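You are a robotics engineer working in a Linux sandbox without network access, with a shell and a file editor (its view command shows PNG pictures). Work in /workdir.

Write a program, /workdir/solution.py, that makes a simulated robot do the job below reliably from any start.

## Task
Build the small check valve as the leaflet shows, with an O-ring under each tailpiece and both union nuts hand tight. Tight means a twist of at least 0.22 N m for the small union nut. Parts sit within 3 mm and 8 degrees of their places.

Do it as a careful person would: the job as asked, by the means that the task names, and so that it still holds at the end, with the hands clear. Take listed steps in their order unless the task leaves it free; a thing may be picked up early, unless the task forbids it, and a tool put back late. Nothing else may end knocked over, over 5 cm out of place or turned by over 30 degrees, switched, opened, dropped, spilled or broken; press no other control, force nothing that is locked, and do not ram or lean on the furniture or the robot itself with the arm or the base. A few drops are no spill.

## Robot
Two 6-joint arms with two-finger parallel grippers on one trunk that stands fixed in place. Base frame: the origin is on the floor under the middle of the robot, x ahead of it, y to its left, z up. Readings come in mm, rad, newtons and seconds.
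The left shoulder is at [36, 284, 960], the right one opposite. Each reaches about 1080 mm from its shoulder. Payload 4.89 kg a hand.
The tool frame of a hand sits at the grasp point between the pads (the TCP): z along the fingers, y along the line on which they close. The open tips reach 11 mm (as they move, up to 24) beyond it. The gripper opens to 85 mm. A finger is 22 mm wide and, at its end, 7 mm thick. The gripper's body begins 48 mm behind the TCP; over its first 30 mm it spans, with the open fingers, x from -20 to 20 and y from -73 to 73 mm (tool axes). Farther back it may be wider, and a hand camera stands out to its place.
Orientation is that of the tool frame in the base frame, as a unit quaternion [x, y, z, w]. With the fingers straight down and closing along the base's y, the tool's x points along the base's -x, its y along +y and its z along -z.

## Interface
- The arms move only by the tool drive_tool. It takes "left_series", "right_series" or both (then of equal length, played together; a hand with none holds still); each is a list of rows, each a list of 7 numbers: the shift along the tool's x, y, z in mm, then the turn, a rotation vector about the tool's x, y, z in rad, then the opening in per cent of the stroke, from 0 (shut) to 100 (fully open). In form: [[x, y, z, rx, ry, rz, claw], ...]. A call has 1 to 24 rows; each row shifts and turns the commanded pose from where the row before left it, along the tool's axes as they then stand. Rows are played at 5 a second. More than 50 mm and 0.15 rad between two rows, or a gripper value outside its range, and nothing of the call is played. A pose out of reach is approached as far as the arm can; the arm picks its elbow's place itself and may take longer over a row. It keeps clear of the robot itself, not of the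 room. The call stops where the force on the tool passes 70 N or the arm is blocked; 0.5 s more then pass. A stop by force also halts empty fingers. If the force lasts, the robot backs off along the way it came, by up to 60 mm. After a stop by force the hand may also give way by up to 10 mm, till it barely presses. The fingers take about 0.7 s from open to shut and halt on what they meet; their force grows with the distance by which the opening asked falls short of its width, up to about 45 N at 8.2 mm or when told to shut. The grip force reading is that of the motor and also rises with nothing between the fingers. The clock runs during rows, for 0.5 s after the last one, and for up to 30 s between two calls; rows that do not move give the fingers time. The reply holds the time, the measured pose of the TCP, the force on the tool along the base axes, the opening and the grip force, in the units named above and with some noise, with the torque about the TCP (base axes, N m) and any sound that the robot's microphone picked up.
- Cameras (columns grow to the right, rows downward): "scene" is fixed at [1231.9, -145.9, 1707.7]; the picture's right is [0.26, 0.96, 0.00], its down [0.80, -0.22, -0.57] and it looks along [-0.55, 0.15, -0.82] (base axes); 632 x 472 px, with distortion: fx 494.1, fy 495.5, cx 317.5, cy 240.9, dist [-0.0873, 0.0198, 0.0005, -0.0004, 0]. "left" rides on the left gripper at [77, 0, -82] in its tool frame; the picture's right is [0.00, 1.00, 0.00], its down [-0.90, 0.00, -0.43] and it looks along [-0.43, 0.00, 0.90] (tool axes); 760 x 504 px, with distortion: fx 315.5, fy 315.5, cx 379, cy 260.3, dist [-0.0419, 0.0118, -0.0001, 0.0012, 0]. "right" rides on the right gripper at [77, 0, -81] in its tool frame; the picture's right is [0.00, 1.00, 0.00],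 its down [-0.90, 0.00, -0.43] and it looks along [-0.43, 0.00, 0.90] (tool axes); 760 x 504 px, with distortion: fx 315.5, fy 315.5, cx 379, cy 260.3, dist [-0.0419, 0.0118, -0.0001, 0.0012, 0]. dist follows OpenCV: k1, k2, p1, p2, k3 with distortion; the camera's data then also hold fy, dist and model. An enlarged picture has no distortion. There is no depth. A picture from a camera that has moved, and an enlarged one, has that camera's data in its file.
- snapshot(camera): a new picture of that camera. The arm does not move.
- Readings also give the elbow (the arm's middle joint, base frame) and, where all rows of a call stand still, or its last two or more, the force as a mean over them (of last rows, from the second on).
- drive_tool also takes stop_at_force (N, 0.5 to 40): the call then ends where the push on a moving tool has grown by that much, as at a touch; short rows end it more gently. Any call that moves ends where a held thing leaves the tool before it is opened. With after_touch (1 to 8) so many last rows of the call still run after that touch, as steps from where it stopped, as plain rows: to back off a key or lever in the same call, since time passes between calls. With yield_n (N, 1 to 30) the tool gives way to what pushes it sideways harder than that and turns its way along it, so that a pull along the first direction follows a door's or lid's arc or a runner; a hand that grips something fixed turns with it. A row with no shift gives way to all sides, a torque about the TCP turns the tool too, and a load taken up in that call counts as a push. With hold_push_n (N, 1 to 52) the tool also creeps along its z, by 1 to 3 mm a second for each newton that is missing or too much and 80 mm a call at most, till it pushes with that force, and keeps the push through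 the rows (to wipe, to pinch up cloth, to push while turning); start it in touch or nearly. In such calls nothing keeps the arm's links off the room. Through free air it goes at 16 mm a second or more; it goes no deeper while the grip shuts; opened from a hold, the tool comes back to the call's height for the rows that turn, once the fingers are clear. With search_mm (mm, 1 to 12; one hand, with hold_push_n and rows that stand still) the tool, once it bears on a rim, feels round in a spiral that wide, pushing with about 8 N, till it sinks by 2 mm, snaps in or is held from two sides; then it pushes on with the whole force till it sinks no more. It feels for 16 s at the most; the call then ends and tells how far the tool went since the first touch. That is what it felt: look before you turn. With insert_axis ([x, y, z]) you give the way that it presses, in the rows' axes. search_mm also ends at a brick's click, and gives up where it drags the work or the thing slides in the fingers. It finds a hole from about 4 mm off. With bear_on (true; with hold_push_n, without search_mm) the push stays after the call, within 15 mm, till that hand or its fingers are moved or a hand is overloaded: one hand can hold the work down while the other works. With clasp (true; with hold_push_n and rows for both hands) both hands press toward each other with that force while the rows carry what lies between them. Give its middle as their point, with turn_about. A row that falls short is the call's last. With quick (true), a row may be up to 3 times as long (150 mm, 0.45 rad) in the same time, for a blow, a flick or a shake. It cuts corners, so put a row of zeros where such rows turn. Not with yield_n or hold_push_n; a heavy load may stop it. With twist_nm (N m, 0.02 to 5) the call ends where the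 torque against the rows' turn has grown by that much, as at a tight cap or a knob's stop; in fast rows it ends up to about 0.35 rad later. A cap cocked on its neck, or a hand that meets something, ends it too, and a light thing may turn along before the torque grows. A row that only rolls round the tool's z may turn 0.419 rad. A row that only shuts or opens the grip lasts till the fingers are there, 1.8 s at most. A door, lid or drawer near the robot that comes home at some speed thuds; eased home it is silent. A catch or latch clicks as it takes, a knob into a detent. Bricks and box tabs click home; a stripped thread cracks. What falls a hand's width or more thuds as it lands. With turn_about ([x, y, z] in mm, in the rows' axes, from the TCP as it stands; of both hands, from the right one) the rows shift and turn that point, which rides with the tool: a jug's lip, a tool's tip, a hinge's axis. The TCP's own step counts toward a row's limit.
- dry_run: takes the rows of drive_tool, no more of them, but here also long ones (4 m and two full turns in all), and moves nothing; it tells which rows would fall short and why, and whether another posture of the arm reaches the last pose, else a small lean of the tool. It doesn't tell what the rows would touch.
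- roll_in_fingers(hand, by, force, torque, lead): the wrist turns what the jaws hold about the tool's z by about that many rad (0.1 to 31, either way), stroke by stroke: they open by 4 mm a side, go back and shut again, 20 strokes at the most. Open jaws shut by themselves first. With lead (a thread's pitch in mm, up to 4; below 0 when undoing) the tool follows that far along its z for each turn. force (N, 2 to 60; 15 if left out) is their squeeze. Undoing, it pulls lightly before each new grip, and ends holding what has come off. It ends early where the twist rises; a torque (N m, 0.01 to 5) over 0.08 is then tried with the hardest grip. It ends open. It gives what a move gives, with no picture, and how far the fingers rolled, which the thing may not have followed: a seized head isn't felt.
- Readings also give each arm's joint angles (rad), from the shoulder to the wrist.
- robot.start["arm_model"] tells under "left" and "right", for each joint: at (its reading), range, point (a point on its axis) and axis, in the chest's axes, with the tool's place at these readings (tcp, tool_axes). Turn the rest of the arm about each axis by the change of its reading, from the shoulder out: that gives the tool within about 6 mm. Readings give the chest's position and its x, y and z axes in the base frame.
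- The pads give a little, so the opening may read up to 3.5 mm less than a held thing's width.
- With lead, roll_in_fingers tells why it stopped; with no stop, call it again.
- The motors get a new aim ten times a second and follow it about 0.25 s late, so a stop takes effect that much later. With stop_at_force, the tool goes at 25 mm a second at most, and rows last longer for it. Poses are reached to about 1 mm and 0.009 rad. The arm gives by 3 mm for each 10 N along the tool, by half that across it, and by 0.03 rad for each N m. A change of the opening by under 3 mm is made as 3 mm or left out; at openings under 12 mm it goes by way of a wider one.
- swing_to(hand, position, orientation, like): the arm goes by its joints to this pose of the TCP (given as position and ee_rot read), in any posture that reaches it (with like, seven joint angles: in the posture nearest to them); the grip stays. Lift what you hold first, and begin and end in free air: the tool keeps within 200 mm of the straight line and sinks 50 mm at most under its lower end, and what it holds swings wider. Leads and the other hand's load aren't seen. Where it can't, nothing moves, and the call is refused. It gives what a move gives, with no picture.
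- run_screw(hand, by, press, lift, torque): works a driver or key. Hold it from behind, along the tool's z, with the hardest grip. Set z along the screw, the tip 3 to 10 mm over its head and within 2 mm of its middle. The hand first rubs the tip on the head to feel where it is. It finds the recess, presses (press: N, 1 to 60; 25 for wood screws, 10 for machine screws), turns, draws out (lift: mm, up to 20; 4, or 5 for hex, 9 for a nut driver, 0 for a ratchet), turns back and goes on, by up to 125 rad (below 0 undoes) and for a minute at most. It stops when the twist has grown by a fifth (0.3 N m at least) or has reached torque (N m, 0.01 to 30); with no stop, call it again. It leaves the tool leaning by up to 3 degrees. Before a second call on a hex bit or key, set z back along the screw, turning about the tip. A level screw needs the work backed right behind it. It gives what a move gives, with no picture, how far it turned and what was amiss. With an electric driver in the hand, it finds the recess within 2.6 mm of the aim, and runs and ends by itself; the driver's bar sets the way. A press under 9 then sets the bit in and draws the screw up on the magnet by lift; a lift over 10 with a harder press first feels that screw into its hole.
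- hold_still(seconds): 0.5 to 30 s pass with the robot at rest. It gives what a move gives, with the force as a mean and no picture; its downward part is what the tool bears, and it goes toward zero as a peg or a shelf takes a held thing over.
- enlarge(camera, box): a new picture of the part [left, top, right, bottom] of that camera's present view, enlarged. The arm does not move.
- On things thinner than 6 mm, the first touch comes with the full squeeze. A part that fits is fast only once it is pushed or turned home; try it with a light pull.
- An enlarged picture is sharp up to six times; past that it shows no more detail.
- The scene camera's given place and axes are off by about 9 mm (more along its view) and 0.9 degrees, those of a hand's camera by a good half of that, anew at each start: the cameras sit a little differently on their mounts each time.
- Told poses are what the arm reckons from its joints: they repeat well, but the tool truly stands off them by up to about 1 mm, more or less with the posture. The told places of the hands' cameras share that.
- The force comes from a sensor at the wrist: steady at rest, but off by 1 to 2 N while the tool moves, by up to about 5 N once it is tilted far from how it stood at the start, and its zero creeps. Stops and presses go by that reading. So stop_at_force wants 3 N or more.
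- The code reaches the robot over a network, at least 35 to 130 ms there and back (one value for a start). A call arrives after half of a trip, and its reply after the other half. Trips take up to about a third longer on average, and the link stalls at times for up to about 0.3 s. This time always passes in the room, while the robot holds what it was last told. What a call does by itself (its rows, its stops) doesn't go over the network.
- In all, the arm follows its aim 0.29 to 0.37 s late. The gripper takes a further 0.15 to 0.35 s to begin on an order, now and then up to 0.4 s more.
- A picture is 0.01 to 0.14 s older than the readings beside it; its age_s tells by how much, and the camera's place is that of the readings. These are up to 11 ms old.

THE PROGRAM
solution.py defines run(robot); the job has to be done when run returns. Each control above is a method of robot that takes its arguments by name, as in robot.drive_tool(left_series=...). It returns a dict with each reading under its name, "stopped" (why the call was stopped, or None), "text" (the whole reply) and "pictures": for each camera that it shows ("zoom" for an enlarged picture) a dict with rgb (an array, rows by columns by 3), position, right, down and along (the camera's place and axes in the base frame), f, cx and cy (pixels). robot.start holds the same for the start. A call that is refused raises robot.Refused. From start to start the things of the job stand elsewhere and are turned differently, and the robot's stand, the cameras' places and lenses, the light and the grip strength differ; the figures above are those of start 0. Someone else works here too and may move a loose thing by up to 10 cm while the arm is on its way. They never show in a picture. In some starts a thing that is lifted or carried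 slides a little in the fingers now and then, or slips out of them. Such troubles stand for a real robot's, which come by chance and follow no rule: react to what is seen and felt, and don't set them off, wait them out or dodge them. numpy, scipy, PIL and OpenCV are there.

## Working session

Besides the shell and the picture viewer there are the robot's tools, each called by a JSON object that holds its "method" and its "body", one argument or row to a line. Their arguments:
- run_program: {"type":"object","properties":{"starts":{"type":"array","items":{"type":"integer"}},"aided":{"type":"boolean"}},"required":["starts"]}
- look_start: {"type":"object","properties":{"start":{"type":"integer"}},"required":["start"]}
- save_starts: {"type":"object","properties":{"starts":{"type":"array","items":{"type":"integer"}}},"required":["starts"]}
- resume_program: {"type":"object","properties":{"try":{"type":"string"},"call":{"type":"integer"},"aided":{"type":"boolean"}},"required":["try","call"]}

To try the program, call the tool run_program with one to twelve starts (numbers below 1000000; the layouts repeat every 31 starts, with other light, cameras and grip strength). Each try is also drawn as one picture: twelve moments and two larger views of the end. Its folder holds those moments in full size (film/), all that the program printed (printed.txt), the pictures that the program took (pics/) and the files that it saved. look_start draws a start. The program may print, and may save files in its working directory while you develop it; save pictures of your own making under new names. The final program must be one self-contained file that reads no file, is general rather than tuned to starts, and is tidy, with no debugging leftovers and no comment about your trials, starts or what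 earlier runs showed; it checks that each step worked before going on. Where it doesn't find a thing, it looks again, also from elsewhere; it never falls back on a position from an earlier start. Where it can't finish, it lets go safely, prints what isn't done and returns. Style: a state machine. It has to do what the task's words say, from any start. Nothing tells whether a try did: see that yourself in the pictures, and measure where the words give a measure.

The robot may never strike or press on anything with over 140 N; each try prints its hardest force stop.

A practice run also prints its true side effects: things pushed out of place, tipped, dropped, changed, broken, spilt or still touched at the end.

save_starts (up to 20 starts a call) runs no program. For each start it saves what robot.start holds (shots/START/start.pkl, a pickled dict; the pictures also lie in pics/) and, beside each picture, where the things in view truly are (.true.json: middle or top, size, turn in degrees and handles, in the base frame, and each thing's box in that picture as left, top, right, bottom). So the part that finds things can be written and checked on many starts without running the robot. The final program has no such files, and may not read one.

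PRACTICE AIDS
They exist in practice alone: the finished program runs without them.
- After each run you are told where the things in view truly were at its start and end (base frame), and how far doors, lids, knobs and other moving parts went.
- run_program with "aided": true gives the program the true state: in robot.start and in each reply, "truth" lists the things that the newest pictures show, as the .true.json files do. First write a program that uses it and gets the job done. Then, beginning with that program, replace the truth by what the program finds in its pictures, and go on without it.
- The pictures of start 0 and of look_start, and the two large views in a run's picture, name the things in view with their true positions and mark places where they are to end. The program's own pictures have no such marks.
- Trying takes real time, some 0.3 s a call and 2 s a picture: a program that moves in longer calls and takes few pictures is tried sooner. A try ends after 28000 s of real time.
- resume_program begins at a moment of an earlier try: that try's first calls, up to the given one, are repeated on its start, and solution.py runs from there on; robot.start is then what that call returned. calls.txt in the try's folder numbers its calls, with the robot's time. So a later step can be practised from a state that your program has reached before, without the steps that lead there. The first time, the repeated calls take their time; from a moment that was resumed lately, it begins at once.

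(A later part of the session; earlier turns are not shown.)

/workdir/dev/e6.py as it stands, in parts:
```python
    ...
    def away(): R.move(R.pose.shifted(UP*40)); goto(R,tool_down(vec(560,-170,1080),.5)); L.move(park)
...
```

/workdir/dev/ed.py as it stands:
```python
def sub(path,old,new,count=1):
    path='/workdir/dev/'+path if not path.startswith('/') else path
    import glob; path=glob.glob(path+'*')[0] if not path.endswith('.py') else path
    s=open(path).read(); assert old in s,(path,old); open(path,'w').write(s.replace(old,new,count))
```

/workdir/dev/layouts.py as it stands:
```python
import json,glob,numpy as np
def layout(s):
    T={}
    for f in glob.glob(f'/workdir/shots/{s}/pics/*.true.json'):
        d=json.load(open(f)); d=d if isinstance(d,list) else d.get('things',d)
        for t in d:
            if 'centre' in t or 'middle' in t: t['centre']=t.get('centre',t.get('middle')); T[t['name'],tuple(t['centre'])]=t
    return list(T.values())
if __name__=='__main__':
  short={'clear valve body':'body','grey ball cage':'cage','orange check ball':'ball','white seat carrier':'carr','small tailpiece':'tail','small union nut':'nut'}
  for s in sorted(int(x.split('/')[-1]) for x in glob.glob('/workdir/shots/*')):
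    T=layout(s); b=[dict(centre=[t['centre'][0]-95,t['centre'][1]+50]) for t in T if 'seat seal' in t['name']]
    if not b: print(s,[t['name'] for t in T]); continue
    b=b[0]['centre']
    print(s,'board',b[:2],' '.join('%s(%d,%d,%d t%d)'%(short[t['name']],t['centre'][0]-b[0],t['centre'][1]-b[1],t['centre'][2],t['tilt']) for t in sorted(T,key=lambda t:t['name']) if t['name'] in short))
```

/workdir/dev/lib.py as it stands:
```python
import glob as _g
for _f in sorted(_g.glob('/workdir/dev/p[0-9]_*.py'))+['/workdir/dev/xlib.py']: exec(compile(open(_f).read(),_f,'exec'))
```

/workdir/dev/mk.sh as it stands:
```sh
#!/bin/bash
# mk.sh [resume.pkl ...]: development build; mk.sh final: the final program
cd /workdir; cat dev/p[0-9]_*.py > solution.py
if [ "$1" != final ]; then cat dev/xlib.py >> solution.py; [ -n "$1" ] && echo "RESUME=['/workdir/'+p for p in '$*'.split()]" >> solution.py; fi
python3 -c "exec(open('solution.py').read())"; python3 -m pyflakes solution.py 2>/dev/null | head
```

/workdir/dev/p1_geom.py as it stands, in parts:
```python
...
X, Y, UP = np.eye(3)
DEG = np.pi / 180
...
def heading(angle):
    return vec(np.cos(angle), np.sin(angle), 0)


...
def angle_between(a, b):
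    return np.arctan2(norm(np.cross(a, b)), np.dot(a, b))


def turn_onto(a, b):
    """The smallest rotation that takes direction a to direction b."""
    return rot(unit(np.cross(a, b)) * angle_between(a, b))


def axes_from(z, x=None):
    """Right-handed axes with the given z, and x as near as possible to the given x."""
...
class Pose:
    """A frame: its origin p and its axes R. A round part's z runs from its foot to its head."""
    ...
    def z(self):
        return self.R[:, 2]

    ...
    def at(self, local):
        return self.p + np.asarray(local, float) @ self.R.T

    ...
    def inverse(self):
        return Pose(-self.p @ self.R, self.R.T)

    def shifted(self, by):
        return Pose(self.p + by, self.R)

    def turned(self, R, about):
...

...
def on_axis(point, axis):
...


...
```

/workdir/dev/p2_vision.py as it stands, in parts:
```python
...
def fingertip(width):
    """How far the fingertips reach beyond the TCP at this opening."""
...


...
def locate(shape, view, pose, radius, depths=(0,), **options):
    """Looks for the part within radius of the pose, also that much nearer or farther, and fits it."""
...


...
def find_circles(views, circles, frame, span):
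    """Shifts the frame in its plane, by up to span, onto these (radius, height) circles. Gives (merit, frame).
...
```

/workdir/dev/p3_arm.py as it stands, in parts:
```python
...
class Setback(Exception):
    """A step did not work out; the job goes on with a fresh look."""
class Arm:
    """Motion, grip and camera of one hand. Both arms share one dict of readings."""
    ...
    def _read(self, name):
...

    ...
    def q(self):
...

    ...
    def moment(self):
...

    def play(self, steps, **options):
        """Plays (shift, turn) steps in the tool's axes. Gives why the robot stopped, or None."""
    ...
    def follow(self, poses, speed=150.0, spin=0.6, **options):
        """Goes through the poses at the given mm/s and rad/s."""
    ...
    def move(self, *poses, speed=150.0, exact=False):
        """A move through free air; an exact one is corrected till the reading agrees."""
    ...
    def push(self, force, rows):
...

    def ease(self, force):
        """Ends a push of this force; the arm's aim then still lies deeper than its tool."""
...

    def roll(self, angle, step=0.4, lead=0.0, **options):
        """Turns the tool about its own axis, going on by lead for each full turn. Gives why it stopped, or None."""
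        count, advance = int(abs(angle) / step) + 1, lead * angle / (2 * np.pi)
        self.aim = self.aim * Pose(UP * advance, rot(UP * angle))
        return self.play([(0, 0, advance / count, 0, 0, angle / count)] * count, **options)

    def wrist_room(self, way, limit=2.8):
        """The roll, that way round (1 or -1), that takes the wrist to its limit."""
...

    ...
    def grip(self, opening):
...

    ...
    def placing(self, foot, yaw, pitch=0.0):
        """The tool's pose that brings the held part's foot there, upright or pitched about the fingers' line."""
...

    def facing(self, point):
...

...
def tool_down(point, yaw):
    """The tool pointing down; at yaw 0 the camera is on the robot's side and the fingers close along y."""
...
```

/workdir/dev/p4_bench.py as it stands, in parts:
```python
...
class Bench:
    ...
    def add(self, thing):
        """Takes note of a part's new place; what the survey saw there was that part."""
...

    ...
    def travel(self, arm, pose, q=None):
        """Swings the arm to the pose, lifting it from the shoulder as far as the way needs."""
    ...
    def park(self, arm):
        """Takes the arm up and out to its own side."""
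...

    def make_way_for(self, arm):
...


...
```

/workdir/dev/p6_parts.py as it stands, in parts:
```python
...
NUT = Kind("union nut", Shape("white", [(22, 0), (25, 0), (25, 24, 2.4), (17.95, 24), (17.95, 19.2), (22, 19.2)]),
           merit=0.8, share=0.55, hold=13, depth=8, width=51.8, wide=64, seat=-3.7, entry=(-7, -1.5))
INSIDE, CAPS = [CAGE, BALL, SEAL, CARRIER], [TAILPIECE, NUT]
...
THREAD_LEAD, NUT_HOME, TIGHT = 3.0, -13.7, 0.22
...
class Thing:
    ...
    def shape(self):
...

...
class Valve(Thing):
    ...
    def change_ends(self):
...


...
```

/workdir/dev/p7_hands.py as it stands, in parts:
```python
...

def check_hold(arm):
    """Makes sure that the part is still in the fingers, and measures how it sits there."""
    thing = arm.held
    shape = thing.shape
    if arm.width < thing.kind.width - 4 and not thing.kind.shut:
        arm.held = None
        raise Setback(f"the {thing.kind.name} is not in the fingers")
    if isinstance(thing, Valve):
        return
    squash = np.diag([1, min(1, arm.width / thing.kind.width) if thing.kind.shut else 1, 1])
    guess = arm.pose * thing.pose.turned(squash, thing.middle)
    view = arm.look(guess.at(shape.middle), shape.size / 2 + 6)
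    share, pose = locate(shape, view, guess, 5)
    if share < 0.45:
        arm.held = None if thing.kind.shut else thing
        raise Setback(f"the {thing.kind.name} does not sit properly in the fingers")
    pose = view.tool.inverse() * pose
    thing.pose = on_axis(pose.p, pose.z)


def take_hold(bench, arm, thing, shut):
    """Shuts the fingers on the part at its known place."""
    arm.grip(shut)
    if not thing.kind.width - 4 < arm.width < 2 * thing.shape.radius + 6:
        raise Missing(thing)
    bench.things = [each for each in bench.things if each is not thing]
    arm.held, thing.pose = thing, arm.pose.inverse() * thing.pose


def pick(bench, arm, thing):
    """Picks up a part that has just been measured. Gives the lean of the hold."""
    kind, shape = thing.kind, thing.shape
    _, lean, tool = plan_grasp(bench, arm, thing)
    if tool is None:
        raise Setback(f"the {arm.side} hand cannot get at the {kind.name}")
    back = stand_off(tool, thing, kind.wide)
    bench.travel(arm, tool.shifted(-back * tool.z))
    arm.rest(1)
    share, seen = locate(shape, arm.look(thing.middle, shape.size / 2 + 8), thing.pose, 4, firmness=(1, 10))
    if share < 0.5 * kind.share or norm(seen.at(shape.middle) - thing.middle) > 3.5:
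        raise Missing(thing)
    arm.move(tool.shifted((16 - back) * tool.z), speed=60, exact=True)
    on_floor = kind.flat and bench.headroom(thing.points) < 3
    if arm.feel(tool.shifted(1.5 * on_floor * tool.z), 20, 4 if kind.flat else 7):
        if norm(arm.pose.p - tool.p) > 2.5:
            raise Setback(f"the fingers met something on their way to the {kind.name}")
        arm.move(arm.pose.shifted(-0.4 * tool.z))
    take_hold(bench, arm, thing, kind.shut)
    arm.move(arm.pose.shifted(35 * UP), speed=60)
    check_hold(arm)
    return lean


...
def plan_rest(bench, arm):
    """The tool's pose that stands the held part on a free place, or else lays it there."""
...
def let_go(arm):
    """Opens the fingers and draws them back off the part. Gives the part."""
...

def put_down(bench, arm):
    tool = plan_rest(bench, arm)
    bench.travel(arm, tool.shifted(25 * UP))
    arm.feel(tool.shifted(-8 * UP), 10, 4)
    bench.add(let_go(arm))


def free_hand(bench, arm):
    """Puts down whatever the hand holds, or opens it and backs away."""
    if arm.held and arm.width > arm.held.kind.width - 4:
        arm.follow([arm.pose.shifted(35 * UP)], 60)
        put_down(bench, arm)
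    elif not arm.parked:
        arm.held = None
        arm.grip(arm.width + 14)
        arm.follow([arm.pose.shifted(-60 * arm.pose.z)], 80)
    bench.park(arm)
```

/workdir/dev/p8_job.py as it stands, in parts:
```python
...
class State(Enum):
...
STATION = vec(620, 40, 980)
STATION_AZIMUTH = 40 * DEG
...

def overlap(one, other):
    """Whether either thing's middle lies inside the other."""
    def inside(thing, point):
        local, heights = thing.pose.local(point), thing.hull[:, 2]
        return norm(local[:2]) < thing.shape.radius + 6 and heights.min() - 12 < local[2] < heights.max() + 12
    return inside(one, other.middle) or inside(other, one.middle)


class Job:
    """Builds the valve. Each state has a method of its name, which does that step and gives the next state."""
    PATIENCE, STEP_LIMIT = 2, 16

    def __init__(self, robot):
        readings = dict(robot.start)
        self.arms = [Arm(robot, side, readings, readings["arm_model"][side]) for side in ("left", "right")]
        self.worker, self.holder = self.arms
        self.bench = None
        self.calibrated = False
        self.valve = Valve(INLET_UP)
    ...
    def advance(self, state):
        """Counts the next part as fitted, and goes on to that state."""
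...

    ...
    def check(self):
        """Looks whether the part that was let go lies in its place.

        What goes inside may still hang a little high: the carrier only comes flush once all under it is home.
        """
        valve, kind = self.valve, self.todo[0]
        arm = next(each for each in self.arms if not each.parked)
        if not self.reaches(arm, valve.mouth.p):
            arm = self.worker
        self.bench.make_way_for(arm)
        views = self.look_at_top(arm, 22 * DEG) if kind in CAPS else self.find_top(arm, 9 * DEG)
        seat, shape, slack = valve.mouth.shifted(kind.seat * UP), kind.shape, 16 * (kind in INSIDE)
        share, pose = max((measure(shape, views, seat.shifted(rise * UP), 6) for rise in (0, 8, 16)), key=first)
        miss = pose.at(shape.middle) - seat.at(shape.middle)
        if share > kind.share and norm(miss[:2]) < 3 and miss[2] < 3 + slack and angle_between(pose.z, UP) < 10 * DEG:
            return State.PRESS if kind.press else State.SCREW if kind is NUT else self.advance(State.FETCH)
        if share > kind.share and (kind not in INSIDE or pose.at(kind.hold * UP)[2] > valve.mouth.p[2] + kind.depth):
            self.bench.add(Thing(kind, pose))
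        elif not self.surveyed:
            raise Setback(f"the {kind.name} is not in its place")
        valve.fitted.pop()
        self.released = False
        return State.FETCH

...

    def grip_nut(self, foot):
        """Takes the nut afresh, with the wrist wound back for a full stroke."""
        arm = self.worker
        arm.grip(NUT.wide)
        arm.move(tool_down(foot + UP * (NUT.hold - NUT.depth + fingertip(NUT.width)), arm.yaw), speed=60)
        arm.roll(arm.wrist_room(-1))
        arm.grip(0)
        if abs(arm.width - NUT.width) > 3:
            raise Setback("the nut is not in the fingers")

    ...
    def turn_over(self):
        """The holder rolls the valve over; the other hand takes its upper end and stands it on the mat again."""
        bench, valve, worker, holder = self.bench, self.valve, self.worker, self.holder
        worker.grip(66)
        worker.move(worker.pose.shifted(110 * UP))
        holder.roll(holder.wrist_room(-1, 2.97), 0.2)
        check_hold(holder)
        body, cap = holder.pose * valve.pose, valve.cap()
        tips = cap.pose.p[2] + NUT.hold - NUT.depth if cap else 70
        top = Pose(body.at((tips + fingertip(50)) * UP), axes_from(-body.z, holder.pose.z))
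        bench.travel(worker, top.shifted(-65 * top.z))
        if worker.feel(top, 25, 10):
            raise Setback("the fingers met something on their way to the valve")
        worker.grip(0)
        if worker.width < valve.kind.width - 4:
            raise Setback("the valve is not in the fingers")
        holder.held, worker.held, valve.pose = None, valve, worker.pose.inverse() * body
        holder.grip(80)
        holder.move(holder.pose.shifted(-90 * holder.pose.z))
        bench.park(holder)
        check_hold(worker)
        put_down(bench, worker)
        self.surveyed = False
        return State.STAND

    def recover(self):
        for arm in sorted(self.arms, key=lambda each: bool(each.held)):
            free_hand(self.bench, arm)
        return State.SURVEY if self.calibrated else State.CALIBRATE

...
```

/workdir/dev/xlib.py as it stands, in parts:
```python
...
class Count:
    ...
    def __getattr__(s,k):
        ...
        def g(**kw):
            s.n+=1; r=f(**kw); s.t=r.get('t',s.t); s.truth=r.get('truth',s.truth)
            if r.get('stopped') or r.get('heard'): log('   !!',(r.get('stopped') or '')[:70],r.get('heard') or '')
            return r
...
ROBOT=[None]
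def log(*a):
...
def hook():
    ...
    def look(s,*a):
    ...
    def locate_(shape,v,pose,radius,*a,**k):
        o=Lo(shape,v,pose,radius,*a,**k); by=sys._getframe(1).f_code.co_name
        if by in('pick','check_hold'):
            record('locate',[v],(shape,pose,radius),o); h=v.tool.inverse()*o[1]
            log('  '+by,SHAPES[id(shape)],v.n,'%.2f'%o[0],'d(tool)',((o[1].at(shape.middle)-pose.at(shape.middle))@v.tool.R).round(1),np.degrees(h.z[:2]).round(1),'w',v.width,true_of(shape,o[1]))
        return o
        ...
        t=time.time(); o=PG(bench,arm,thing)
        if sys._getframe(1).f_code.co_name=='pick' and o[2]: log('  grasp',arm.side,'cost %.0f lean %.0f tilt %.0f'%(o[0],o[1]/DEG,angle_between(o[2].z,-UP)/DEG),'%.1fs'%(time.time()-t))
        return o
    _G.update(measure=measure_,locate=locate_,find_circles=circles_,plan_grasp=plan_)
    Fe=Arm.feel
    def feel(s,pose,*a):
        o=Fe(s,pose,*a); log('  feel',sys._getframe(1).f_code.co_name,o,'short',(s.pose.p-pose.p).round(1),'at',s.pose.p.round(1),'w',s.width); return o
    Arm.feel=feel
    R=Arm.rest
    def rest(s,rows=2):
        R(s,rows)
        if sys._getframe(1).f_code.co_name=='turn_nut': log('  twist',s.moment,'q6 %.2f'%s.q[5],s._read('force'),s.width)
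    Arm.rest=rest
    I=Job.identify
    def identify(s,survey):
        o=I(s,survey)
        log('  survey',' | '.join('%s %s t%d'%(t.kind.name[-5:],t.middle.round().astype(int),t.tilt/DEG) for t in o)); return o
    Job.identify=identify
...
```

View /workdir/runs/035_start4/film.png

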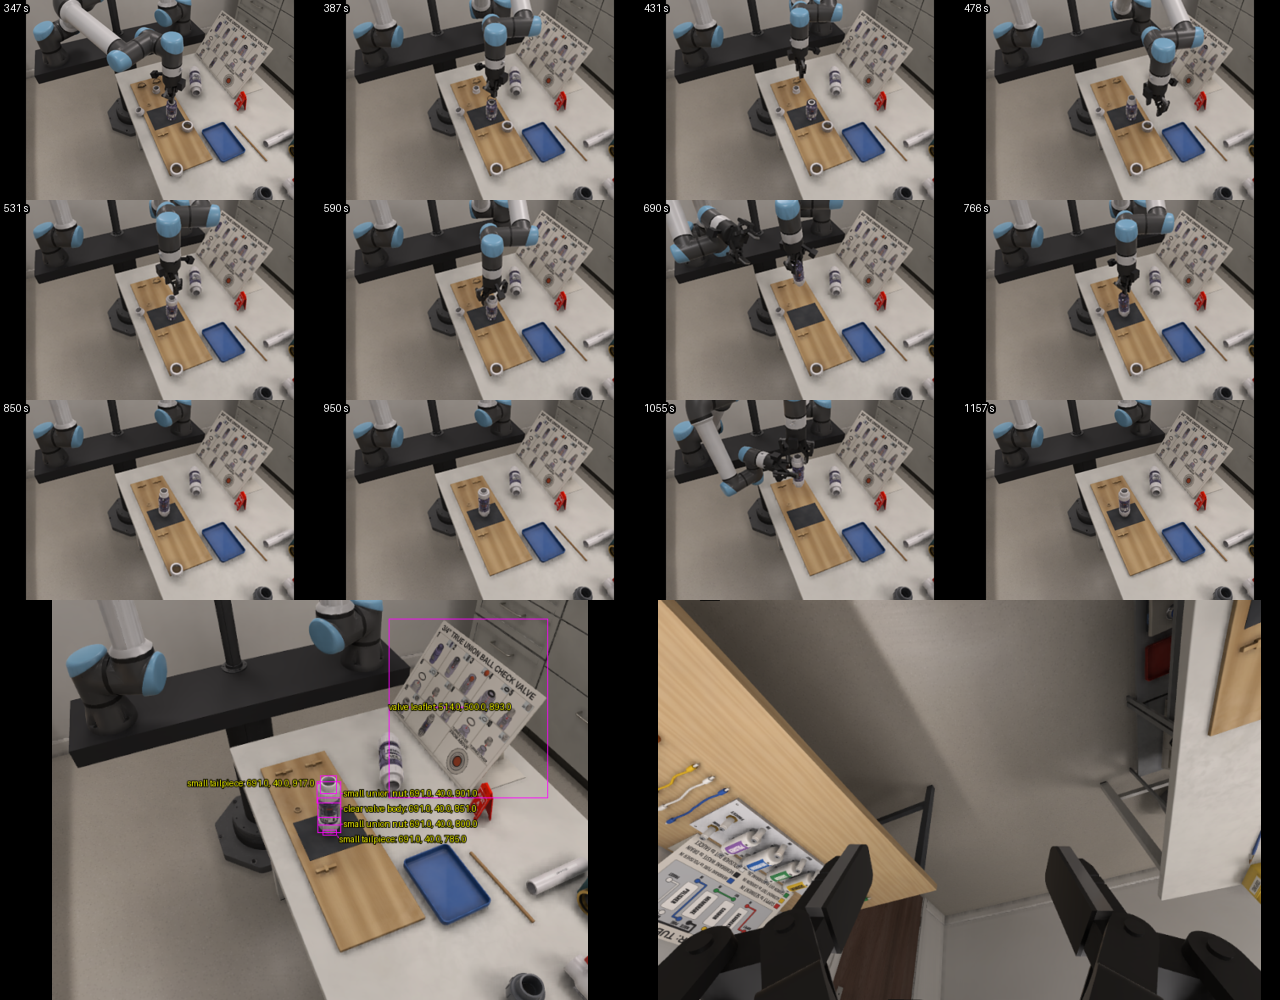

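```bash
cd /workdir; grep -il "crack" runs/*/printed.txt; for f in $(grep -il "twist\|moment\|tz" runs/*/printed.txt | tail -5); do echo "== $f"; cat $f | cut -c1-170 | head -60; done | head -150; ls -l --time-style=full-iso runs/035_start4/job*.pkl | awk '{print substr($7,1,8),substr($9,20,4)}' | tr '\n' ' '
```

```text
== runs/004_start10/printed.txt
<class 'list'> [{'name': 'clear valve body', 'centre': [673.0, -85.0, 823.0], 'size': [49.0, 49.0, 104.0], 'yaw': 127.0, 'tilt': 2, 'foot_top_z': [769.0, 876.0]}, {'name'
['Refused', 'start']
[572.   270.95 999.16] [[-0.    1.    0.  ]
 [ 0.2  -0.    0.98]
 [ 0.98  0.   -0.2 ]]
[ 572.    312.35 1054.37] [[-0.   -1.   -0.  ]
 [-0.88  0.    0.47]
 [-0.47  0.   -0.88]]
t: 3.1
left_position: [572.1, 312.3, 1114.9]
left_ee_rot: [0.687, -0.686, -0.169, -0.169]
left_force: [-0.4, 0.0, 0.9]
left_moment: [-0.06, -0.07, 0.0]
left_width: 85.2
left_grasp_force: 0.1
left_joint angles: [0.162, 0.122, 0.0, 1.56, 1.597, 2.047, 1.756]
left_elbow: [110.1, 404.9, 1382.1]
right_position: [555.1, -302.4, 1103.2]
right_ee_rot: [0.0, 1.0, 0.0, 0.0]
right_force: [0.1, 0.9, -0.1]
right_moment: [-0.11, 0.01, 0.0]
right_width: 85.2
right_grasp_force: 0.1
right_joint angles: [-0.033, 0.002, 0.0, 1.67, 1.674, 1.571, -0.033]
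right_elbow: [61.1, -412.8, 1385.0]
left joints allow a turn about the tool's z of: [4.712, -1.222]
chest position: [0.2, -0.1, 960.0]
chest axes: [[1.0, 0.0, 0.0], [0.0, 1.0, 0.0001], [0.0, -0.0001, 1.0]]
['stopped', 'text', 't', 'left_position', 'left_ee_rot', 'left_force', 'left_moment', 'left_width', 'left_grasp_force', 'left_joint angles', 'left_elbow', 'right_position
 left t 4.2 p [571.7, 313.0, 1054.5] F [-0.8, 0.1, 1.1] M [-0.09, -0.13, -0.03] w 85.2 g 0.1
05:46:24 0277 05:47:05 0291 05:47:16 0297 05:48:02 0313 05:48:55 0326 05:49:06 0332 05:52:16 0370 05:57:00 0404 06:02:35 0419 06:02:56 0426 06:03:30 0441 06:04:25 0453 06:04:35 0459 06:05:19 0468 06:05:51 0484 06:06:32 0498 06:06:42 0504 06:07:42 0525 06:08:22 0544 06:09:20 0557 06:09:30 0563 06:13:18 0602 06:19:46 0634 06:24:13 0650 06:24:33 0657 
```

```bash
cd /workdir; ls runs | tr '\n' ' '; grep -n "twist_nm" dev/e*.py | cut -c1-220; for r in runs/02[3-9]*; do echo "== $r $(wc -l < $r/printed.txt)"; done
```

```text
002_start10 003_start10 004_start10 005_start10 006_start10 007_start0 008_start0 009_start0 010_start4 011_start4 012_start4 013_start4 014_start4 015_start4 016_start4 017_start4 018_start4 019_start4 020_start4 021_start4 022_start4 023_start4 024_start4 025_start4 026_start4 027_start4 028_start4 029_start4 030_start0 030_start10 031_start32 031_start34 031_start36 031_start38 031_start39 031_start43 032_start0 032_start4 033_start0 033_start4 034_start4 035_start4 dev/e14.py:24:            stop=A.play([[0,0,.1*3/2/np.pi,0,0,.1]]*5,twist_nm=.3); st('  turn')
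== runs/023_start4 12
== runs/024_start4 13
== runs/025_start4 24
== runs/026_start4 67
== runs/027_start4 16
== runs/028_start4 57
== runs/029_start4 33
```

```bash
cd /workdir; cat dev/e14.py | cut -c1-200; cut -c1-175 runs/026_start4/printed.txt | tail -45; cut -c1-175 runs/028_start4/printed.txt | tail -30
```

```text
def side(point,yaw,pitch,up): return Pose(point,axes_from(heading(yaw)*np.cos(pitch)-UP*np.sin(pitch),UP*up))
def run(robot):
    robot=Count(robot); L,R,S=setup(robot,'/workdir/runs/021_start4/nut_on.pkl'); A=L; H=R; top=S['top']; h=Pose(*S['h'])
    def mark(name): A.rest(1); S['top']=top; print('== mark',name,robot.n+276); save(S,L,R,name=name+'.pkl')
    def st(tag): print(tag,'t',A.readings['t'],'z %.1f'%((A.pose*h).p-top)[2],'q6 %.2f'%A.q[5],A.force,A.moment,A.width,'H',H.force,H.moment); tell(A,False)
    def roll(X,by,rate=.4,**o):
        n=int(abs(by)/rate)+1; X.aim=Pose(X.aim.p,X.aim.R@rot(UP*by)); s=X.play([[0,0,0,0,0,by/n]]*n,**o)
        if o: X.aim=X.pose
        return s
    for k in range(3):
        if k:
            z=A.pose.p[2]; A.grip(60); A.move(Pose(vec(*top[:2],z),axes_from(-UP,A.pose.R[:,0]))); roll(A,A.q[5]-2.8); A.grip(0)
        A.play(np.zeros((3,6)),hold_push_n=20); roll(A,A.q[5]+2.8,hold_push_n=20); st('stroke'); A.play([[0,0,-4,0,0,0]]*2); A.aim=A.pose; st('eased')
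    z=A.pose.p[2]; A.grip(60); A.move(tool_down(vec(*top[:2],z),-2.)); A.move(tool_down(vec(*top[:2],z),-.5),exact=True); A.grip(0); st('regrip'); mark('rundown')
    body=A.pose.inverse()*on_axis(top-104.5*UP,UP)
    A.move(A.pose.shifted(UP*60),speed=50); st('lifted')
    station=on_axis(vec(620,40,1010-52),UP); goto(A,over(A,body,station,-.5)); b=A.pose*body
    g=side(b.at(52*UP),40*DEG,0,-1); g=g.shifted(-g.z*6)
    H.grip(75); goto(H,g.shifted(-g.z*70)); dump('h',H.look(g.p,80)); H.move(g,speed=50,exact=True); H.grip(0); say(H); st('held'); dump('h',H.look(g.p,80))
    hb=H.pose.inverse()*b; S['hb']=(hb.p,hb.R); mark('held'); top=b.at(104.5*UP)
    for k in range(3):
        z=A.pose.p[2]; A.grip(60); A.move(Pose(vec(*top[:2],z),axes_from(-UP,A.pose.R[:,0]))); roll(A,A.q[5]-2.8); A.grip(0); st('gripped')
        for j in range(10):
            stop=A.play([[0,0,.1*3/2/np.pi,0,0,.1]]*5,twist_nm=.3); st('  turn')
            if stop or A.moment[2]>.3: break
        A.aim=A.pose
        if stop or A.moment[2]>.3: break
    A.rest(5); st('rest'); A.grip(60); st('open'); dump('h',H.look(g.p,80)); mark('tight')
    body[621, 40, 1010] t0 y74 tail[621, 39, 1077] t0 y-96 nut[621, 40, 1064] t0 y50
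  turn t 473.2 z -13.7 q6 2.30 [-0.6 -0.6  0. ] [ 0.08 -0.06  0.04] 51.8 H [-0.8  1.8  0.1] [ 0.04  0.05 -0.28]
    body[621, 40, 1010] t0 y74 tail[621, 39, 1077] t0 y-96 nut[621, 40, 1064] t0 y21
  turn t 475.1 z -13.9 q6 1.80 [-0.9 -0.5 -0.2] [ 0.06 -0.01  0.04] 51.8 H [-0.7  2.   0.3] [-0.04  0.04 -0.26]
    body[621, 40, 1010] t0 y74 tail[621, 40, 1077] t0 y-96 nut[621, 40, 1064] t0 y-7
  turn t 476.8 z -13.8 q6 1.30 [-1.3 -1.1 -0.1] [ 0.06 -0.04  0.04] 51.8 H [-0.3  2.7  0.2] [-0.07  0.04 -0.26]
    body[621, 40, 1010] t0 y74 tail[621, 40, 1077] t0 y-96 nut[621, 40, 1064] t0 y-36
  turn t 478.6 z -14.3 q6 0.80 [-1.  -0.8 -0.2] [ 0.08 -0.09  0.04] 51.8 H [-0.6  2.2  0.1] [ 0.    0.06 -0.26]
    body[621, 40, 1010] t0 y74 tail[621, 39, 1077] t0 y-96 nut[621, 40, 1063] t0 y-65
  turn t 481.2 z -13.7 q6 0.30 [-1.4 -0.8 -0.9] [ 0.08 -0.16  0.04] 51.8 H [-0.3  2.   3.1] [ 0.01  0.07 -0.23]
    body[621, 40, 1011] t0 y74 tail[621, 39, 1078] t0 y-96 nut[621, 40, 1064] t0 y-93
  turn t 483.1 z -14.1 q6 -0.20 [-1.2  0.  -2.3] [ 0.01 -0.09 -0.01] 51.8 H [-0.5  1.9  4.7] [ 0.03  0.08 -0.22]
    body[621, 40, 1011] t0 y74 tail[621, 40, 1078] t0 y-96 nut[621, 40, 1064] t0 y-122
  turn t 485.8 z -13.7 q6 -0.70 [-0.9 -0.2 -4. ] [ 0.16 -0.54  0.05] 51.8 H [-0.5  2.1  6.9] [-0.09  0.45 -0.26]
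    body[620, 39, 1011] t0 y75 tail[620, 39, 1078] t0 y-95 nut[621, 40, 1064] t0 y-150
  turn t 487.5 z -13.9 q6 -1.20 [-0.3  0.2 -2.6] [ 0.04 -0.18  0.03] 51.8 H [-0.2  1.7  4.6] [ 0.    0.17 -0.21]
    body[620, 40, 1011] t0 y75 tail[620, 40, 1078] t0 y-95 nut[621, 40, 1064] t0 y-179
  turn t 489.2 z -14.1 q6 -1.70 [-0.6 -0.1 -3.4] [ 0.03  0.07 -0.01] 51.8 H [0.1 2.  5.3] [ 0.08 -0.1  -0.2 ]
    body[621, 40, 1011] t0 y75 tail[621, 40, 1078] t0 y-95 nut[621, 40, 1063] t0 y152
  turn t 491.0 z -13.8 q6 -2.20 [-0.6  0.1 -4.4] [-0.02 -0.04  0.06] 51.8 H [-0.1  2.1  6.4] [ 0.05  0.05 -0.26]
    body[621, 39, 1012] t0 y75 tail[621, 39, 1079] t0 y-95 nut[621, 40, 1064] t0 y124
gripped t 500.2 z -13.5 q6 2.80 [-1.1 -0.8  0.3] [ 0.14 -0.14  0.01] 51.8 H [-0.3  1.8  0.4] [ 0.    0.07 -0.18]
    body[621, 40, 1010] t1 y75 tail[621, 40, 1077] t1 y-95 nut[621, 40, 1062] t1 y124
  turn t 501.9 z -13.8 q6 2.30 [-0.6 -0.5 -0.5] [ 0.07 -0.09  0.04] 51.8 H [-0.4  1.4  0.3] [ 0.06  0.07 -0.21]
    body[621, 39, 1010] t1 y75 tail[621, 40, 1077] t1 y-95 nut[621, 40, 1062] t1 y95
  turn t 503.7 z -14.0 q6 1.80 [ 0.4 -0.4  0. ] [-0.01 -0.06  0.04] 51.8 H [-1.2  2.   0.2] [ 0.05 -0.01 -0.22]
    body[620, 40, 1010] t1 y75 tail[621, 40, 1077] t1 y-95 nut[621, 40, 1062] t1 y67
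  turn t 505.4 z -14.1 q6 1.30 [-0.5  0.1  0.2] [-0.06 -0.09  0.05] 51.8 H [-1.2  1.9  0.2] [ 0.05 -0.02 -0.27]
    body[620, 39, 1010] t0 y75 tail[621, 40, 1077] t0 y-99 nut[621, 40, 1061] t0 y38
  turn t 507.2 z -14.2 q6 0.80 [ 0.2 -1.3 -0.3] [ 0.06 -0.08  0.06] 51.8 H [-1.4  2.2  0.6] [ 0.07  0.03 -0.23]
    body[620, 40, 1010] t0 y75 tail[620, 40, 1077] t0 y-127 nut[620, 40, 1061] t0 y9
   ?? call 56 heard: snap
  turn t 508.9 z -14.2 q6 0.30 [ 0.6 -1.1  0.1] [-0.07  0.02  0.07] 51.8 H [-1.4  2.1  0.4] [ 0.14 -0.15 -0.24]
    body[620, 40, 1011] t0 y75 tail[620, 40, 1077] t0 y-156 nut[620, 40, 1061] t0 y-20
   ?? call 57 heard: snap
  turn t 510.7 z -13.9 q6 -0.20 [ 0.2 -1.   0.8] [-0.42  0.2   0.24] 51.8 H [-1.2  2.8  0.5] [ 0.4  -0.21 -0.44]
    body[620, 40, 1011] t0 y75 tail[620, 40, 1077] t0 y178 nut[620, 40, 1062] t0 y-48
   !! call 58 t 512.2 stopped in row 4 (left hand): the torque grew by the amount asked; the commanded pose is now the measured one
  turn t 512.2 z -14.4 q6 -0.48 [-0.8  0.6 -0.1] [ 0.16  0.   -0.22] 51.8 H [0.5 0.9 0.4] [-0.02  0.12  0.05]
    body[621, 39, 1011] t0 y75 tail[621, 39, 1077] t0 y178 nut[621, 39, 1061] t0 y-62
rest t 513.9 z -14.2 q6 -0.47 [-1.6  0.5  0.2] [ 0.29 -0.25 -0.09] 51.8 H [0.7 0.2 0.4] [-0.12  0.4  -0.1 ]
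    body[621, 39, 1011] t0 y75 tail[621, 39, 1077] t0 y178 nut[621, 39, 1061] t0 y-61
open t 515.3 z -14.2 q6 -0.46 [-0.6 -0.7  0. ] [ 0.1  -0.07 -0.01] 60.5 H [0.  1.3 0.7] [-0.01  0.09 -0.09]
    body[621, 39, 1011] t0 y75 tail[620, 40, 1077] t0 y178 nut[621, 40, 1061] t0 y-62
== mark tight 338
   !! call 74 t 310.1 stopped in row 11 (left hand): the force on the tool changed by as much as was asked; the commanded pose now lies on the row's line, as far along as t
ring in left t 310.1 p [725.6  76.5 899.7] F [-0.2 -0.3  0.5] M [0.06 0.01 0.01] w 5.1 g 35.8
[ 0.2  -0.33 -1.26]
== mark ring_laid 215
   !! call 86 t 328.8 stopped in row 6 (left hand): the force on the tool changed by as much as was asked; the commanded pose now lies on the row's line, as far along as th
ring touch tip [-0.23  0.37 -0.15] [0.2 0.2 1.5] [-0.01  0.05  0.  ] 28.2 [('body', 823.0), ('cage', 818.0), ('ball', 830.0), ('seal', 846.0), ('rier', 862.0), ('ring', 874.0)
ring push 5 tip [-0.18  0.36 -0.15] [-0.5  0.3  4.9] [0.   0.02 0.01] 28.2 [('body', 824.0), ('cage', 818.0), ('ball', 830.0), ('seal', 846.0), ('rier', 862.0), ('ring', 874.0
ring push 15 tip [ 0.21  0.03 -0.23] [-2.9  1.2 16.3] [0.07 0.11 0.01] 28.5 [('body', 824.0), ('cage', 819.0), ('ball', 830.0), ('seal', 846.0), ('rier', 862.0), ('ring', 874.
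ring push 30 tip [ 0.83 -0.35 -0.44] [-6.6  2.8 29.9] [0.1  0.24 0.  ] 26.9 [('body', 824.0), ('cage', 819.0), ('ball', 830.0), ('seal', 846.0), ('rier', 862.0), ('ring', 874.
ring push 45 tip [ 0.82 -0.17 -0.54] [-7.6  4.  43.3] [ 0.09  0.42 -0.02] 26.9 [('body', 823.0), ('cage', 818.0), ('ball', 830.0), ('seal', 846.0), ('rier', 862.0), ('ring', 8
   !! call 91 t 341.0 stopped in row 5 (left hand): the held thing left the tool; the commanded pose is now the measured one
== mark ring 231
   singles [array([-0.45, -0.16,  0.6 ]), array([-0.1 ,  0.38,  0.44])]
tail share 0.79 2 [530.4   57.57 782.98] [0.04 0.08] guess [530.  58. 783.]
 gripped left t 371.0 p [530.4  56.9 802.6] F [-0.2  0.   0.2] M [ 0.02 -0.04  0.01] w 34.6 g 38.2
 in hand tail share 0.73 [ 0.56 -0.14 19.08] [ 0.06 -0.11] expected [ 0.35  0.54 19.62] [-0.08  0.23] w 34.6 g 38.4
 mouth 1.01 [718.25  62.3  876.  ] [array([-0.2 , -0.05]), array([0.05, 0.05])]
 in hand tail share 0.74 [ 0.59 -0.12 19.05] [-0.01 -0.1 ] expected [ 0.56 -0.14 19.08] [ 0.06 -0.11] w 34.6 g 38.7
   !! call 125 t 388.4 stopped in row 12 (left hand): the force on the tool changed by as much as was asked; the commanded pose now lies on the row's line, as far along as t
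tail in left t 388.4 p [719.   61.8 908.2] F [-0.2 -0.2  1. ] M [ 0.03 -0.03  0.01] w 34.6 g 39.2
[ 0.16 -0.43 -0.35]
== mark tail_laid 261
   !! call 132 t 397.5 stopped in row 6 (left hand): the force on the tool changed by as much as was asked; the commanded pose now lies on the row's line, as far along as th
tail touch tip [-0.28  0.68 26.82] [-0.4 -0.1  0.8] [ 0.04 -0.04  0.01] 23.0 [('body', 823.0), ('cage', 818.0), ('ball', 830.0), ('seal', 846.0), ('iece', 889.0), ('rier', 862
tail push 5 tip [-0.23  0.39 26.72] [-0.7  0.   4.5] [0.04 0.02 0.  ] 23.0 [('body', 824.0), ('cage', 819.0), ('ball', 830.0), ('seal', 846.0), ('iece', 889.0), ('rier', 862.0
tail push 15 tip [ 0.37 -0.23 26.55] [-2.4  1.  15.4] [ 0.03  0.09 -0.01] 23.7 [('body', 824.0), ('cage', 819.0), ('ball', 830.0), ('seal', 846.0), ('iece', 889.0), ('rier', 8
tail push 30 tip [ 0.79 -0.44 26.42] [-5.3  1.1 30.6] [-0.08  0.2   0.  ] 21.1 [('body', 824.0), ('cage', 819.0), ('ball', 830.0), ('seal', 846.0), ('iece', 889.0), ('rier', 8
tail push 45 tip [ 0.68 -0.46 26.32] [-7.1  1.5 45.6] [-0.04  0.31  0.  ] 21.1 [('body', 824.0), ('cage', 819.0), ('ball', 830.0), ('seal', 846.0), ('iece', 889.0), ('rier', 8
   !! call 137 t 408.4 stopped in row 5 (left hand): the held thing left the tool; the commanded pose is now the measured one
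== mark tail 272
```

```bash
cd /workdir; python3 - <<'E'
exec(open('/workdir/dev/ed.py').read())
s=open('/workdir/dev/p7_hands.py').read()
a=s.index('def check_hold('); b=s.index('def take_hold(')
s=s[:a]+'''def sight(arm, shape, guess):
    """The pose of a part between or just before the fingers, or None if it does not show there."""
    share, pose = locate(shape, arm.look(guess.at(shape.middle), shape.size / 2 + 8), guess, 7)
    return on_axis(pose.p, pose.z) if share > 0.4 else None


def measure_hold(arm):
    """Measures how the part sits in the fingers, and the valve by its cap. Tells whether it is there."""
    thing = arm.held
    if isinstance(thing, Valve):
        cap = thing.cap()
        seen = cap and thing.pose.z[2] < -0.7 and sight(arm, cap.shape, arm.pose * thing.pose * cap.pose)
        if seen:
            thing.pose = arm.pose.inverse() * seen * cap.pose.inverse()
        return True
    squash = np.diag([1, min(1, arm.width / thing.kind.width) if thing.kind.shut else 1, 1])
    seen = sight(arm, thing.shape, arm.pose * thing.pose.turned(squash, thing.middle))
    if seen:
        thing.pose = arm.pose.inverse() * seen
    return bool(seen)


def check_hold(arm):
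    """Makes sure that the part is still in the fingers, and how it sits there."""
    kind = arm.held.kind
    gripped = kind.shut or arm.width > kind.width - 4
    if not (gripped and measure_hold(arm)):
        if kind.shut or not gripped:
            arm.held = None
        raise Setback(f"the {kind.name} does not sit properly in the fingers")


'''+s[b:]
a=s.index('def put_down('); 
s=s[:a]+'''def put_down(bench, arm):
    """Sets the held part down, allowing for how it has shifted in the fingers on the way."""
    tool, planned = plan_rest(bench, arm), arm.held.pose
    bench.travel(arm, tool.shifted(25 * UP))
    measure_hold(arm)
    R = turn_onto(arm.held.pose.z, planned.z)
    tool = tool * Pose(planned.p - R @ arm.held.pose.p, R)
    arm.move(tool.shifted(20 * UP))
    arm.feel(tool.shifted(-8 * UP), 10, 4)
    bench.add(let_go(arm))


def free_hand(bench, arm):
    """Puts down whatever the hand holds, at worst right where it is; else opens the hand and backs away."""
    if arm.held and arm.width > arm.held.kind.width - 4:
        arm.follow([arm.pose.shifted(35 * UP)], 60)
        try:
            put_down(bench, arm)
        except Setback:
            arm.feel(arm.pose.shifted(-400 * UP), 25, 5)
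    if not arm.parked:
        arm.held = None
        arm.grip(arm.width + 14)
        arm.follow([arm.pose.shifted(-60 * arm.pose.z)], 80)
    bench.park(arm)
'''
open('/workdir/dev/p7_hands.py','w').write(s)
s=open('/workdir/dev/p8_job.py').read()
a=s.index('    def grip_nut('); b=s.index('    def recover(')
s=s[:a]+'''    def face_nut(self, guess):
        """Sets the open fingers squarely round the nut, with the wrist wound back for a full stroke. Gives its pose."""
        arm = self.worker
        arm.grip(NUT.wide)
        arm.move(over_nut(guess, arm), speed=60)
        arm.roll(arm.wrist_room(-1))
        nut = sight(arm, NUT.shape, guess)
        if not nut or angle_between(nut.z, UP) > 20 * DEG:
            raise Setback("the nut is not between the fingers")
        if angle_between(nut.z, UP) < 2 * DEG:
            nut = on_axis(nut.at(NUT.shape.middle) - NUT.shape.middle, UP)
        arm.move(over_nut(nut, arm), speed=30, exact=True)
        return nut

    def screw(self):
        """Runs the nut most of the way down while a push keeps the valve from turning on the mat."""
        arm, valve = self.worker, self.valve
        self.bench.make_way_for(arm)
        arm.grip(NUT.wide)
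        nut = valve.pose * valve.cap().pose
        self.bench.travel(arm, tool_down(nut.p + 75 * UP, arm.facing(nut.p)))
        for _ in range(8):
            nut = self.face_nut(nut)
            height = (nut.p - valve.mouth.p)[2]
            valve.pose = valve.pose.shifted((nut.p - valve.pose.p) * (1, 1, 0))
            valve.cap().pose = on_axis((valve.shape.height + height) * UP, UP)
            if height < NUT_HOME + THREAD_LEAD + 0.5:
                return State.TIGHTEN
            arm.grip(0)
            arm.push(20, 3)
            angle = arm.wrist_room(1)
            arm.roll(angle, hold_push_n=20)
            arm.ease(20)
            nut = nut.shifted(-UP * THREAD_LEAD * angle / (2 * np.pi))
        raise Setback("the nut does not run down its thread")

    def tighten(self):
        """Lifts the valve by its nut into the other hand, which holds the barrel while the nut is turned tight."""
        bench, valve, worker, holder = self.bench, self.valve, self.worker, self.holder
        cap = valve.cap()
        take_hold(bench, worker, valve, 0)
        worker.move(worker.pose.shifted(40 * UP), speed=50)
        yaw = worker.facing(STATION)
        bench.travel(worker, worker.placing(STATION - valve.shape.middle, yaw))
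        side = Pose(STATION - 6 * heading(STATION_AZIMUTH), axes_from(heading(STATION_AZIMUTH), -UP))
        holder.grip(75)
        bench.travel(holder, side.shifted(-70 * side.z))
        check_hold(worker)
        worker.move(worker.placing(STATION - valve.shape.middle, yaw), speed=30, exact=True)
        holder.move(side, speed=50, exact=True)
        worker.held, valve.pose = None, worker.pose * valve.pose
        take_hold(bench, holder, valve, 0)
        for _ in range(4):
            nut = self.face_nut(holder.pose * valve.pose * cap.pose)
            valve.pose = holder.pose.inverse() * nut * cap.pose.inverse()
            twist = self.turn_nut()
            check_hold(holder)
            if twist:
                print(f"nut tight at {twist:.2f} N m")
                cap.pose = on_axis((valve.shape.height + NUT_HOME) * UP, UP)
                valve.change_ends()
                return self.advance(State.TURN_OVER)
        raise Setback("the nut does not come tight")

    def turn_nut(self):
        """One stroke: briskly while the nut runs free, then in small steps. Gives the twist, if it came tight."""
        arm = self.worker
        zero = arm.moment[2]
        arm.grip(0)
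        if abs(arm.width - NUT.width) > 3:
            raise Setback("the nut is not in the fingers")
        twists = []
        while arm.wrist_room(1, 2.95) > 0.05:
            if arm.wrist_room(1) > 0.5 and (not twists or len(twists) > 6 and max(twists[-3:]) < TIGHT / 2):
                arm.roll(arm.wrist_room(1) - 0.3, 0.12, THREAD_LEAD, twist_nm=TIGHT / 2)
                twists = []
            arm.roll(0.04, lead=THREAD_LEAD, pause=2)
            twists.append(arm.moment[2] - zero)
            if len(twists) > 1 and min(twists[-2:]) > TIGHT and np.mean(twists[-2:]) > 1.5 * TIGHT:
                return max(twists)
            if twists[-1] > 2.3 * TIGHT:
                return twists[-1]
        return None

    def turn_over(self):
        """The holder rolls the valve over; the other hand takes its upper end and stands it on the mat again."""
        bench, valve, worker, holder = self.bench, self.valve, self.worker, self.holder
        worker.grip(70)
        worker.move(worker.pose.shifted(110 * UP))
        holder.roll(holder.wrist_room(-1, 2.97), 0.2)
        body, cap = holder.pose * valve.pose, valve.cap()
        tips = cap.pose.p[2] + NUT.hold - NUT.depth if cap else 70
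        grasp = Pose((tips + fingertip(50)) * UP, body.R.T @ axes_from(-body.z, holder.pose.z))
        bench.travel(worker, (body * grasp).shifted(65 * body.z))
        check_hold(holder)
        if cap:
            seen = sight(worker, cap.shape, body * cap.pose)
            if not seen:
                raise Setback("the valve's upper end is not in sight")
            body = body.turned(turn_onto(body.z, seen.z), body.at(cap.pose.p)).shifted(seen.p - body.at(cap.pose.p))
        else:
            mouth = body.shifted(valve.shape.height * body.z)
            merit, seen = find_circles([worker.look(mouth.p, 34)], valve.kind.ends[1], mouth, 9)
            body = body.shifted((seen.p - mouth.p) * (merit > 0.6))
        worker.move((body * grasp).shifted(60 * body.z), speed=50)
        if worker.feel(body * grasp, 25, 10):
            raise Setback("the fingers met something on their way to the valve")
        worker.grip(0)
        if worker.width < valve.kind.width - 4:
            raise Setback("the valve is not in the fingers")
        holder.held, worker.held, valve.pose = None, valve, worker.pose.inverse() * body
        holder.grip(80)
        holder.move(holder.pose.shifted(-90 * holder.pose.z))
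        put_down(bench, worker)
        self.surveyed = False
        return State.STAND

'''+s[b:]
s=s.replace('''def overlap(one, other):''','''def over_nut(nut, arm):
    """The pose, next to the arm's present one, in which the fingers take the nut along its axis."""
    return Pose(nut.at((NUT.hold - NUT.depth + fingertip(NUT.width)) * UP), axes_from(-nut.z, arm.pose.R[:, 0]))


def overlap(one, other):''')
s=s.replace('''        put_down(bench, worker)
        self.surveyed = False''','''        bench.park(holder)
        check_hold(worker)
        put_down(bench, worker)
        self.surveyed = False''')
s=s.replace('''            return State.PRESS if kind.press''','''            valve.fitted[-1].pose = valve.pose.inverse() * (on_axis(pose.p, UP) if kind in CAPS else seat)
            return State.PRESS if kind.press''')
s=s.replace('PATIENCE, STEP_LIMIT = 2, 16','PATIENCE, STEP_LIMIT = 3, 24')
open('/workdir/dev/p8_job.py','w').write(s)
sub('p3_','def roll(self, angle, step=0.4, lead=0.0, **options):','def roll(self, angle, step=0.4, lead=0.0, pause=0, **options):')
sub('p3_','''        return self.play([(0, 0, advance / count, 0, 0, angle / count)] * count, **options)''','''        return self.play([(0, 0, advance / count, 0, 0, angle / count)] * count + [np.zeros(6)] * pause, **options)''')
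sub('xlib',"if by in('pick','check_hold'):","if by in('pick','sight'):")
s=open('/workdir/dev/xlib.py').read()
a=s.index('    R=Arm.rest'); b=s.index('    I=Job.identify')
s=s[:a]+'''    R=Arm.roll
    def roll(s,*a,**k):
        o=R(s,*a,**k)
        if sys._getframe(1).f_code.co_name=='turn_nut':
            j=sys._getframe(1).f_locals['self']; log('  twist',s.moment,j.holder.moment,'q6 %.2f'%s.q[5],s._read('force'),s.width,[(t['name'][-4:],t['yaw']) for t in ROBOT[0].truth if t['name'] in('clear valve body','small union nut') and t['centre'][2]>900])
        return o
    Arm.roll=roll
'''+s[b:]
s=s.replace("if r.get('stopped') or r.get('heard'): log(","if (r.get('stopped') and 'changed by as much' not in r['stopped']) or r.get('heard'): log(")
open('/workdir/dev/xlib.py','w').write(s)
E
dev/mk.sh; python3 dev/layouts.py 2>/dev/null | cut -c1-260 | head -40
```

```text
0 board [700.0, -10.0] body(7,211,785 t90) cage(167,55,795 t0) ball(-132,35,781 t15) tail(-109,-92,783 t0) tail(-201,-104,781 t25) nut(156,-38,782 t0) nut(267,-100,779 t16) carr(-139,112,778 t22)
1 board [750.0, -60.0] body(20,207,784 t90) cage(75,33,795 t0) ball(-1,41,783 t0) tail(-39,-87,784 t4) tail(-151,-22,783 t0) nut(155,52,782 t0) nut(281,-85,779 t16) carr(-54,31,785 t0)
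3 board [750.0, -110.0] body(17,72,823 t0) cage(183,-19,795 t0) ball(-37,-18,783 t0) tail(-158,75,783 t0) tail(-162,-106,780 t22) nut(170,45,782 t0) nut(187,-117,777 t13) carr(-130,-7,783 t0)
4 board [700.0, 40.0] body(18,23,823 t0) cage(46,-59,796 t0) ball(-111,-4,781 t0) tail(-170,18,783 t0) tail(-66,-106,780 t22) nut(103,64,782 t0) nut(273,-65,782 t0) carr(-109,87,783 t0)
5 board [750.0, 90.0] body(-8,207,785 t90) cage(106,27,795 t0) ball(-117,78,781 t0) tail(-163,-35,783 t0) tail(33,-86,784 t4) nut(170,45,782 t0) nut(213,-27,782 t0) carr(-75,8,784 t2)
6 board [700.0, -10.0] body(-164,159,785 t90) cage(167,-30,795 t0) ball(4,-73,783 t0) tail(-219,108,780 t21) tail(-292,68,780 t21) nut(160,42,782 t0) nut(302,-4,777 t13) carr(-130,-60,783 t0)
7 board [650.0, 40.0] body(18,85,823 t4) cage(106,10,795 t0) ball(-147,153,771 t115) tail(-167,105,780 t24) tail(-82,-106,780 t22) nut(170,45,782 t0) nut(246,12,782 t0) carr(27,8,785 t0)
8 board [700.0, -110.0] body(-10,211,784 t90) cage(50,-27,796 t0) ball(-56,-51,783 t0) tail(-165,106,780 t22) tail(-167,-1,783 t0) nut(156,57,782 t0) nut(249,-17,782 t0) carr(-3,-3,785 t0)
9 board [650.0, 40.0] body(-33,9,823 t0) cage(78,8,795 t0) ball(-39,84,781 t0) tail(-86,-105,780 t24) tail(-149,-89,783 t0) nut(168,29,782 t0) nut(289,52,780 t18) carr(-134,70,783 t0)
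10 board [750.0, -10.0] body(-77,-75,823 t2) cage(95,122,774 t90) ball(-14,114,771 t0) tail(-161,61,783 t0) tail(-164,-20,783 t0) nut(68,34,783 t3) nut(197,-106,779 t17) carr(-95,82,783 t0)
11 board [700.0, 40.0] body(5,49,823 t0) cage(92,14,795 t0) ball(-88,111,771 t0) tail(-151,64,783 t0) tail(-11,-87,784 t4) nut(170,45,782 t0) nut(269,-58,782 t0) carr(-118,1,783 t0)
12 board [750.0, -110.0] body(-26,68,823 t0) cage(49,13,796 t0) ball(-94,-1,781 t0) tail(-152,87,783 t0) tail(-152,-107,780 t21) nut(153,-38,782 t0) nut(189,48,782 t0) carr(-14,-27,785 t0)
13 board [650.0, 40.0] body(-9,37,823 t0) cage(110,22,795 t0) ball(-92,14,781 t0) tail(10,-101,782 t31) tail(-171,60,783 t0) nut(92,83,782 t0) nut(274,-90,779 t16) carr(-10,116,773 t0)
14 board [700.0, -60.0] body(34,26,823 t0) cage(105,82,795 t0) ball(-39,2,783 t0) tail(-173,-30,783 t0) tail(149,-89,783 t0) nut(170,45,782 t0) nut(262,21,782 t0) carr(27,90,783 t2)
15 board [700.0, 40.0] body(14,-18,823 t0) cage(158,40,795 t0) ball(-116,-74,781 t0) tail(-54,-92,784 t4) tail(65,-108,780 t21) nut(49,110,778 t15) nut(294,-64,779 t16) carr(-107,-21,783 t0)
```

```bash
cd /workdir; python3 - <<'E'
exec(open('/workdir/dev/ed.py').read())
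sub('p7_','''def pick(bench, arm, thing):''','''def hand_over(giver, taker):
    """Shuts the taker's fingers on what the giver holds, so that the giver may let go."""
    thing = giver.held
    taker.grip(0)
    if not thing.kind.width - 4 < taker.width < 2 * thing.shape.radius + 6:
        raise Setback(f"the {taker.side} hand has no hold of the {thing.kind.name}")
    giver.held, taker.held, thing.pose = None, thing, taker.pose.inverse() * giver.pose * thing.pose


def pick(bench, arm, thing):''')
sub('p8_','''        worker.held, valve.pose = None, worker.pose * valve.pose
        take_hold(bench, holder, valve, 0)
''','''        hand_over(worker, holder)
''')
sub('p8_','''        worker.grip(0)
        if worker.width < valve.kind.width - 4:
            raise Setback("the valve is not in the fingers")
        holder.held, worker.held, valve.pose = None, valve, worker.pose.inverse() * body
''','''        valve.pose = holder.pose.inverse() * body
        hand_over(holder, worker)
''')
E
dev/mk.sh
```

```text
(no output)
```

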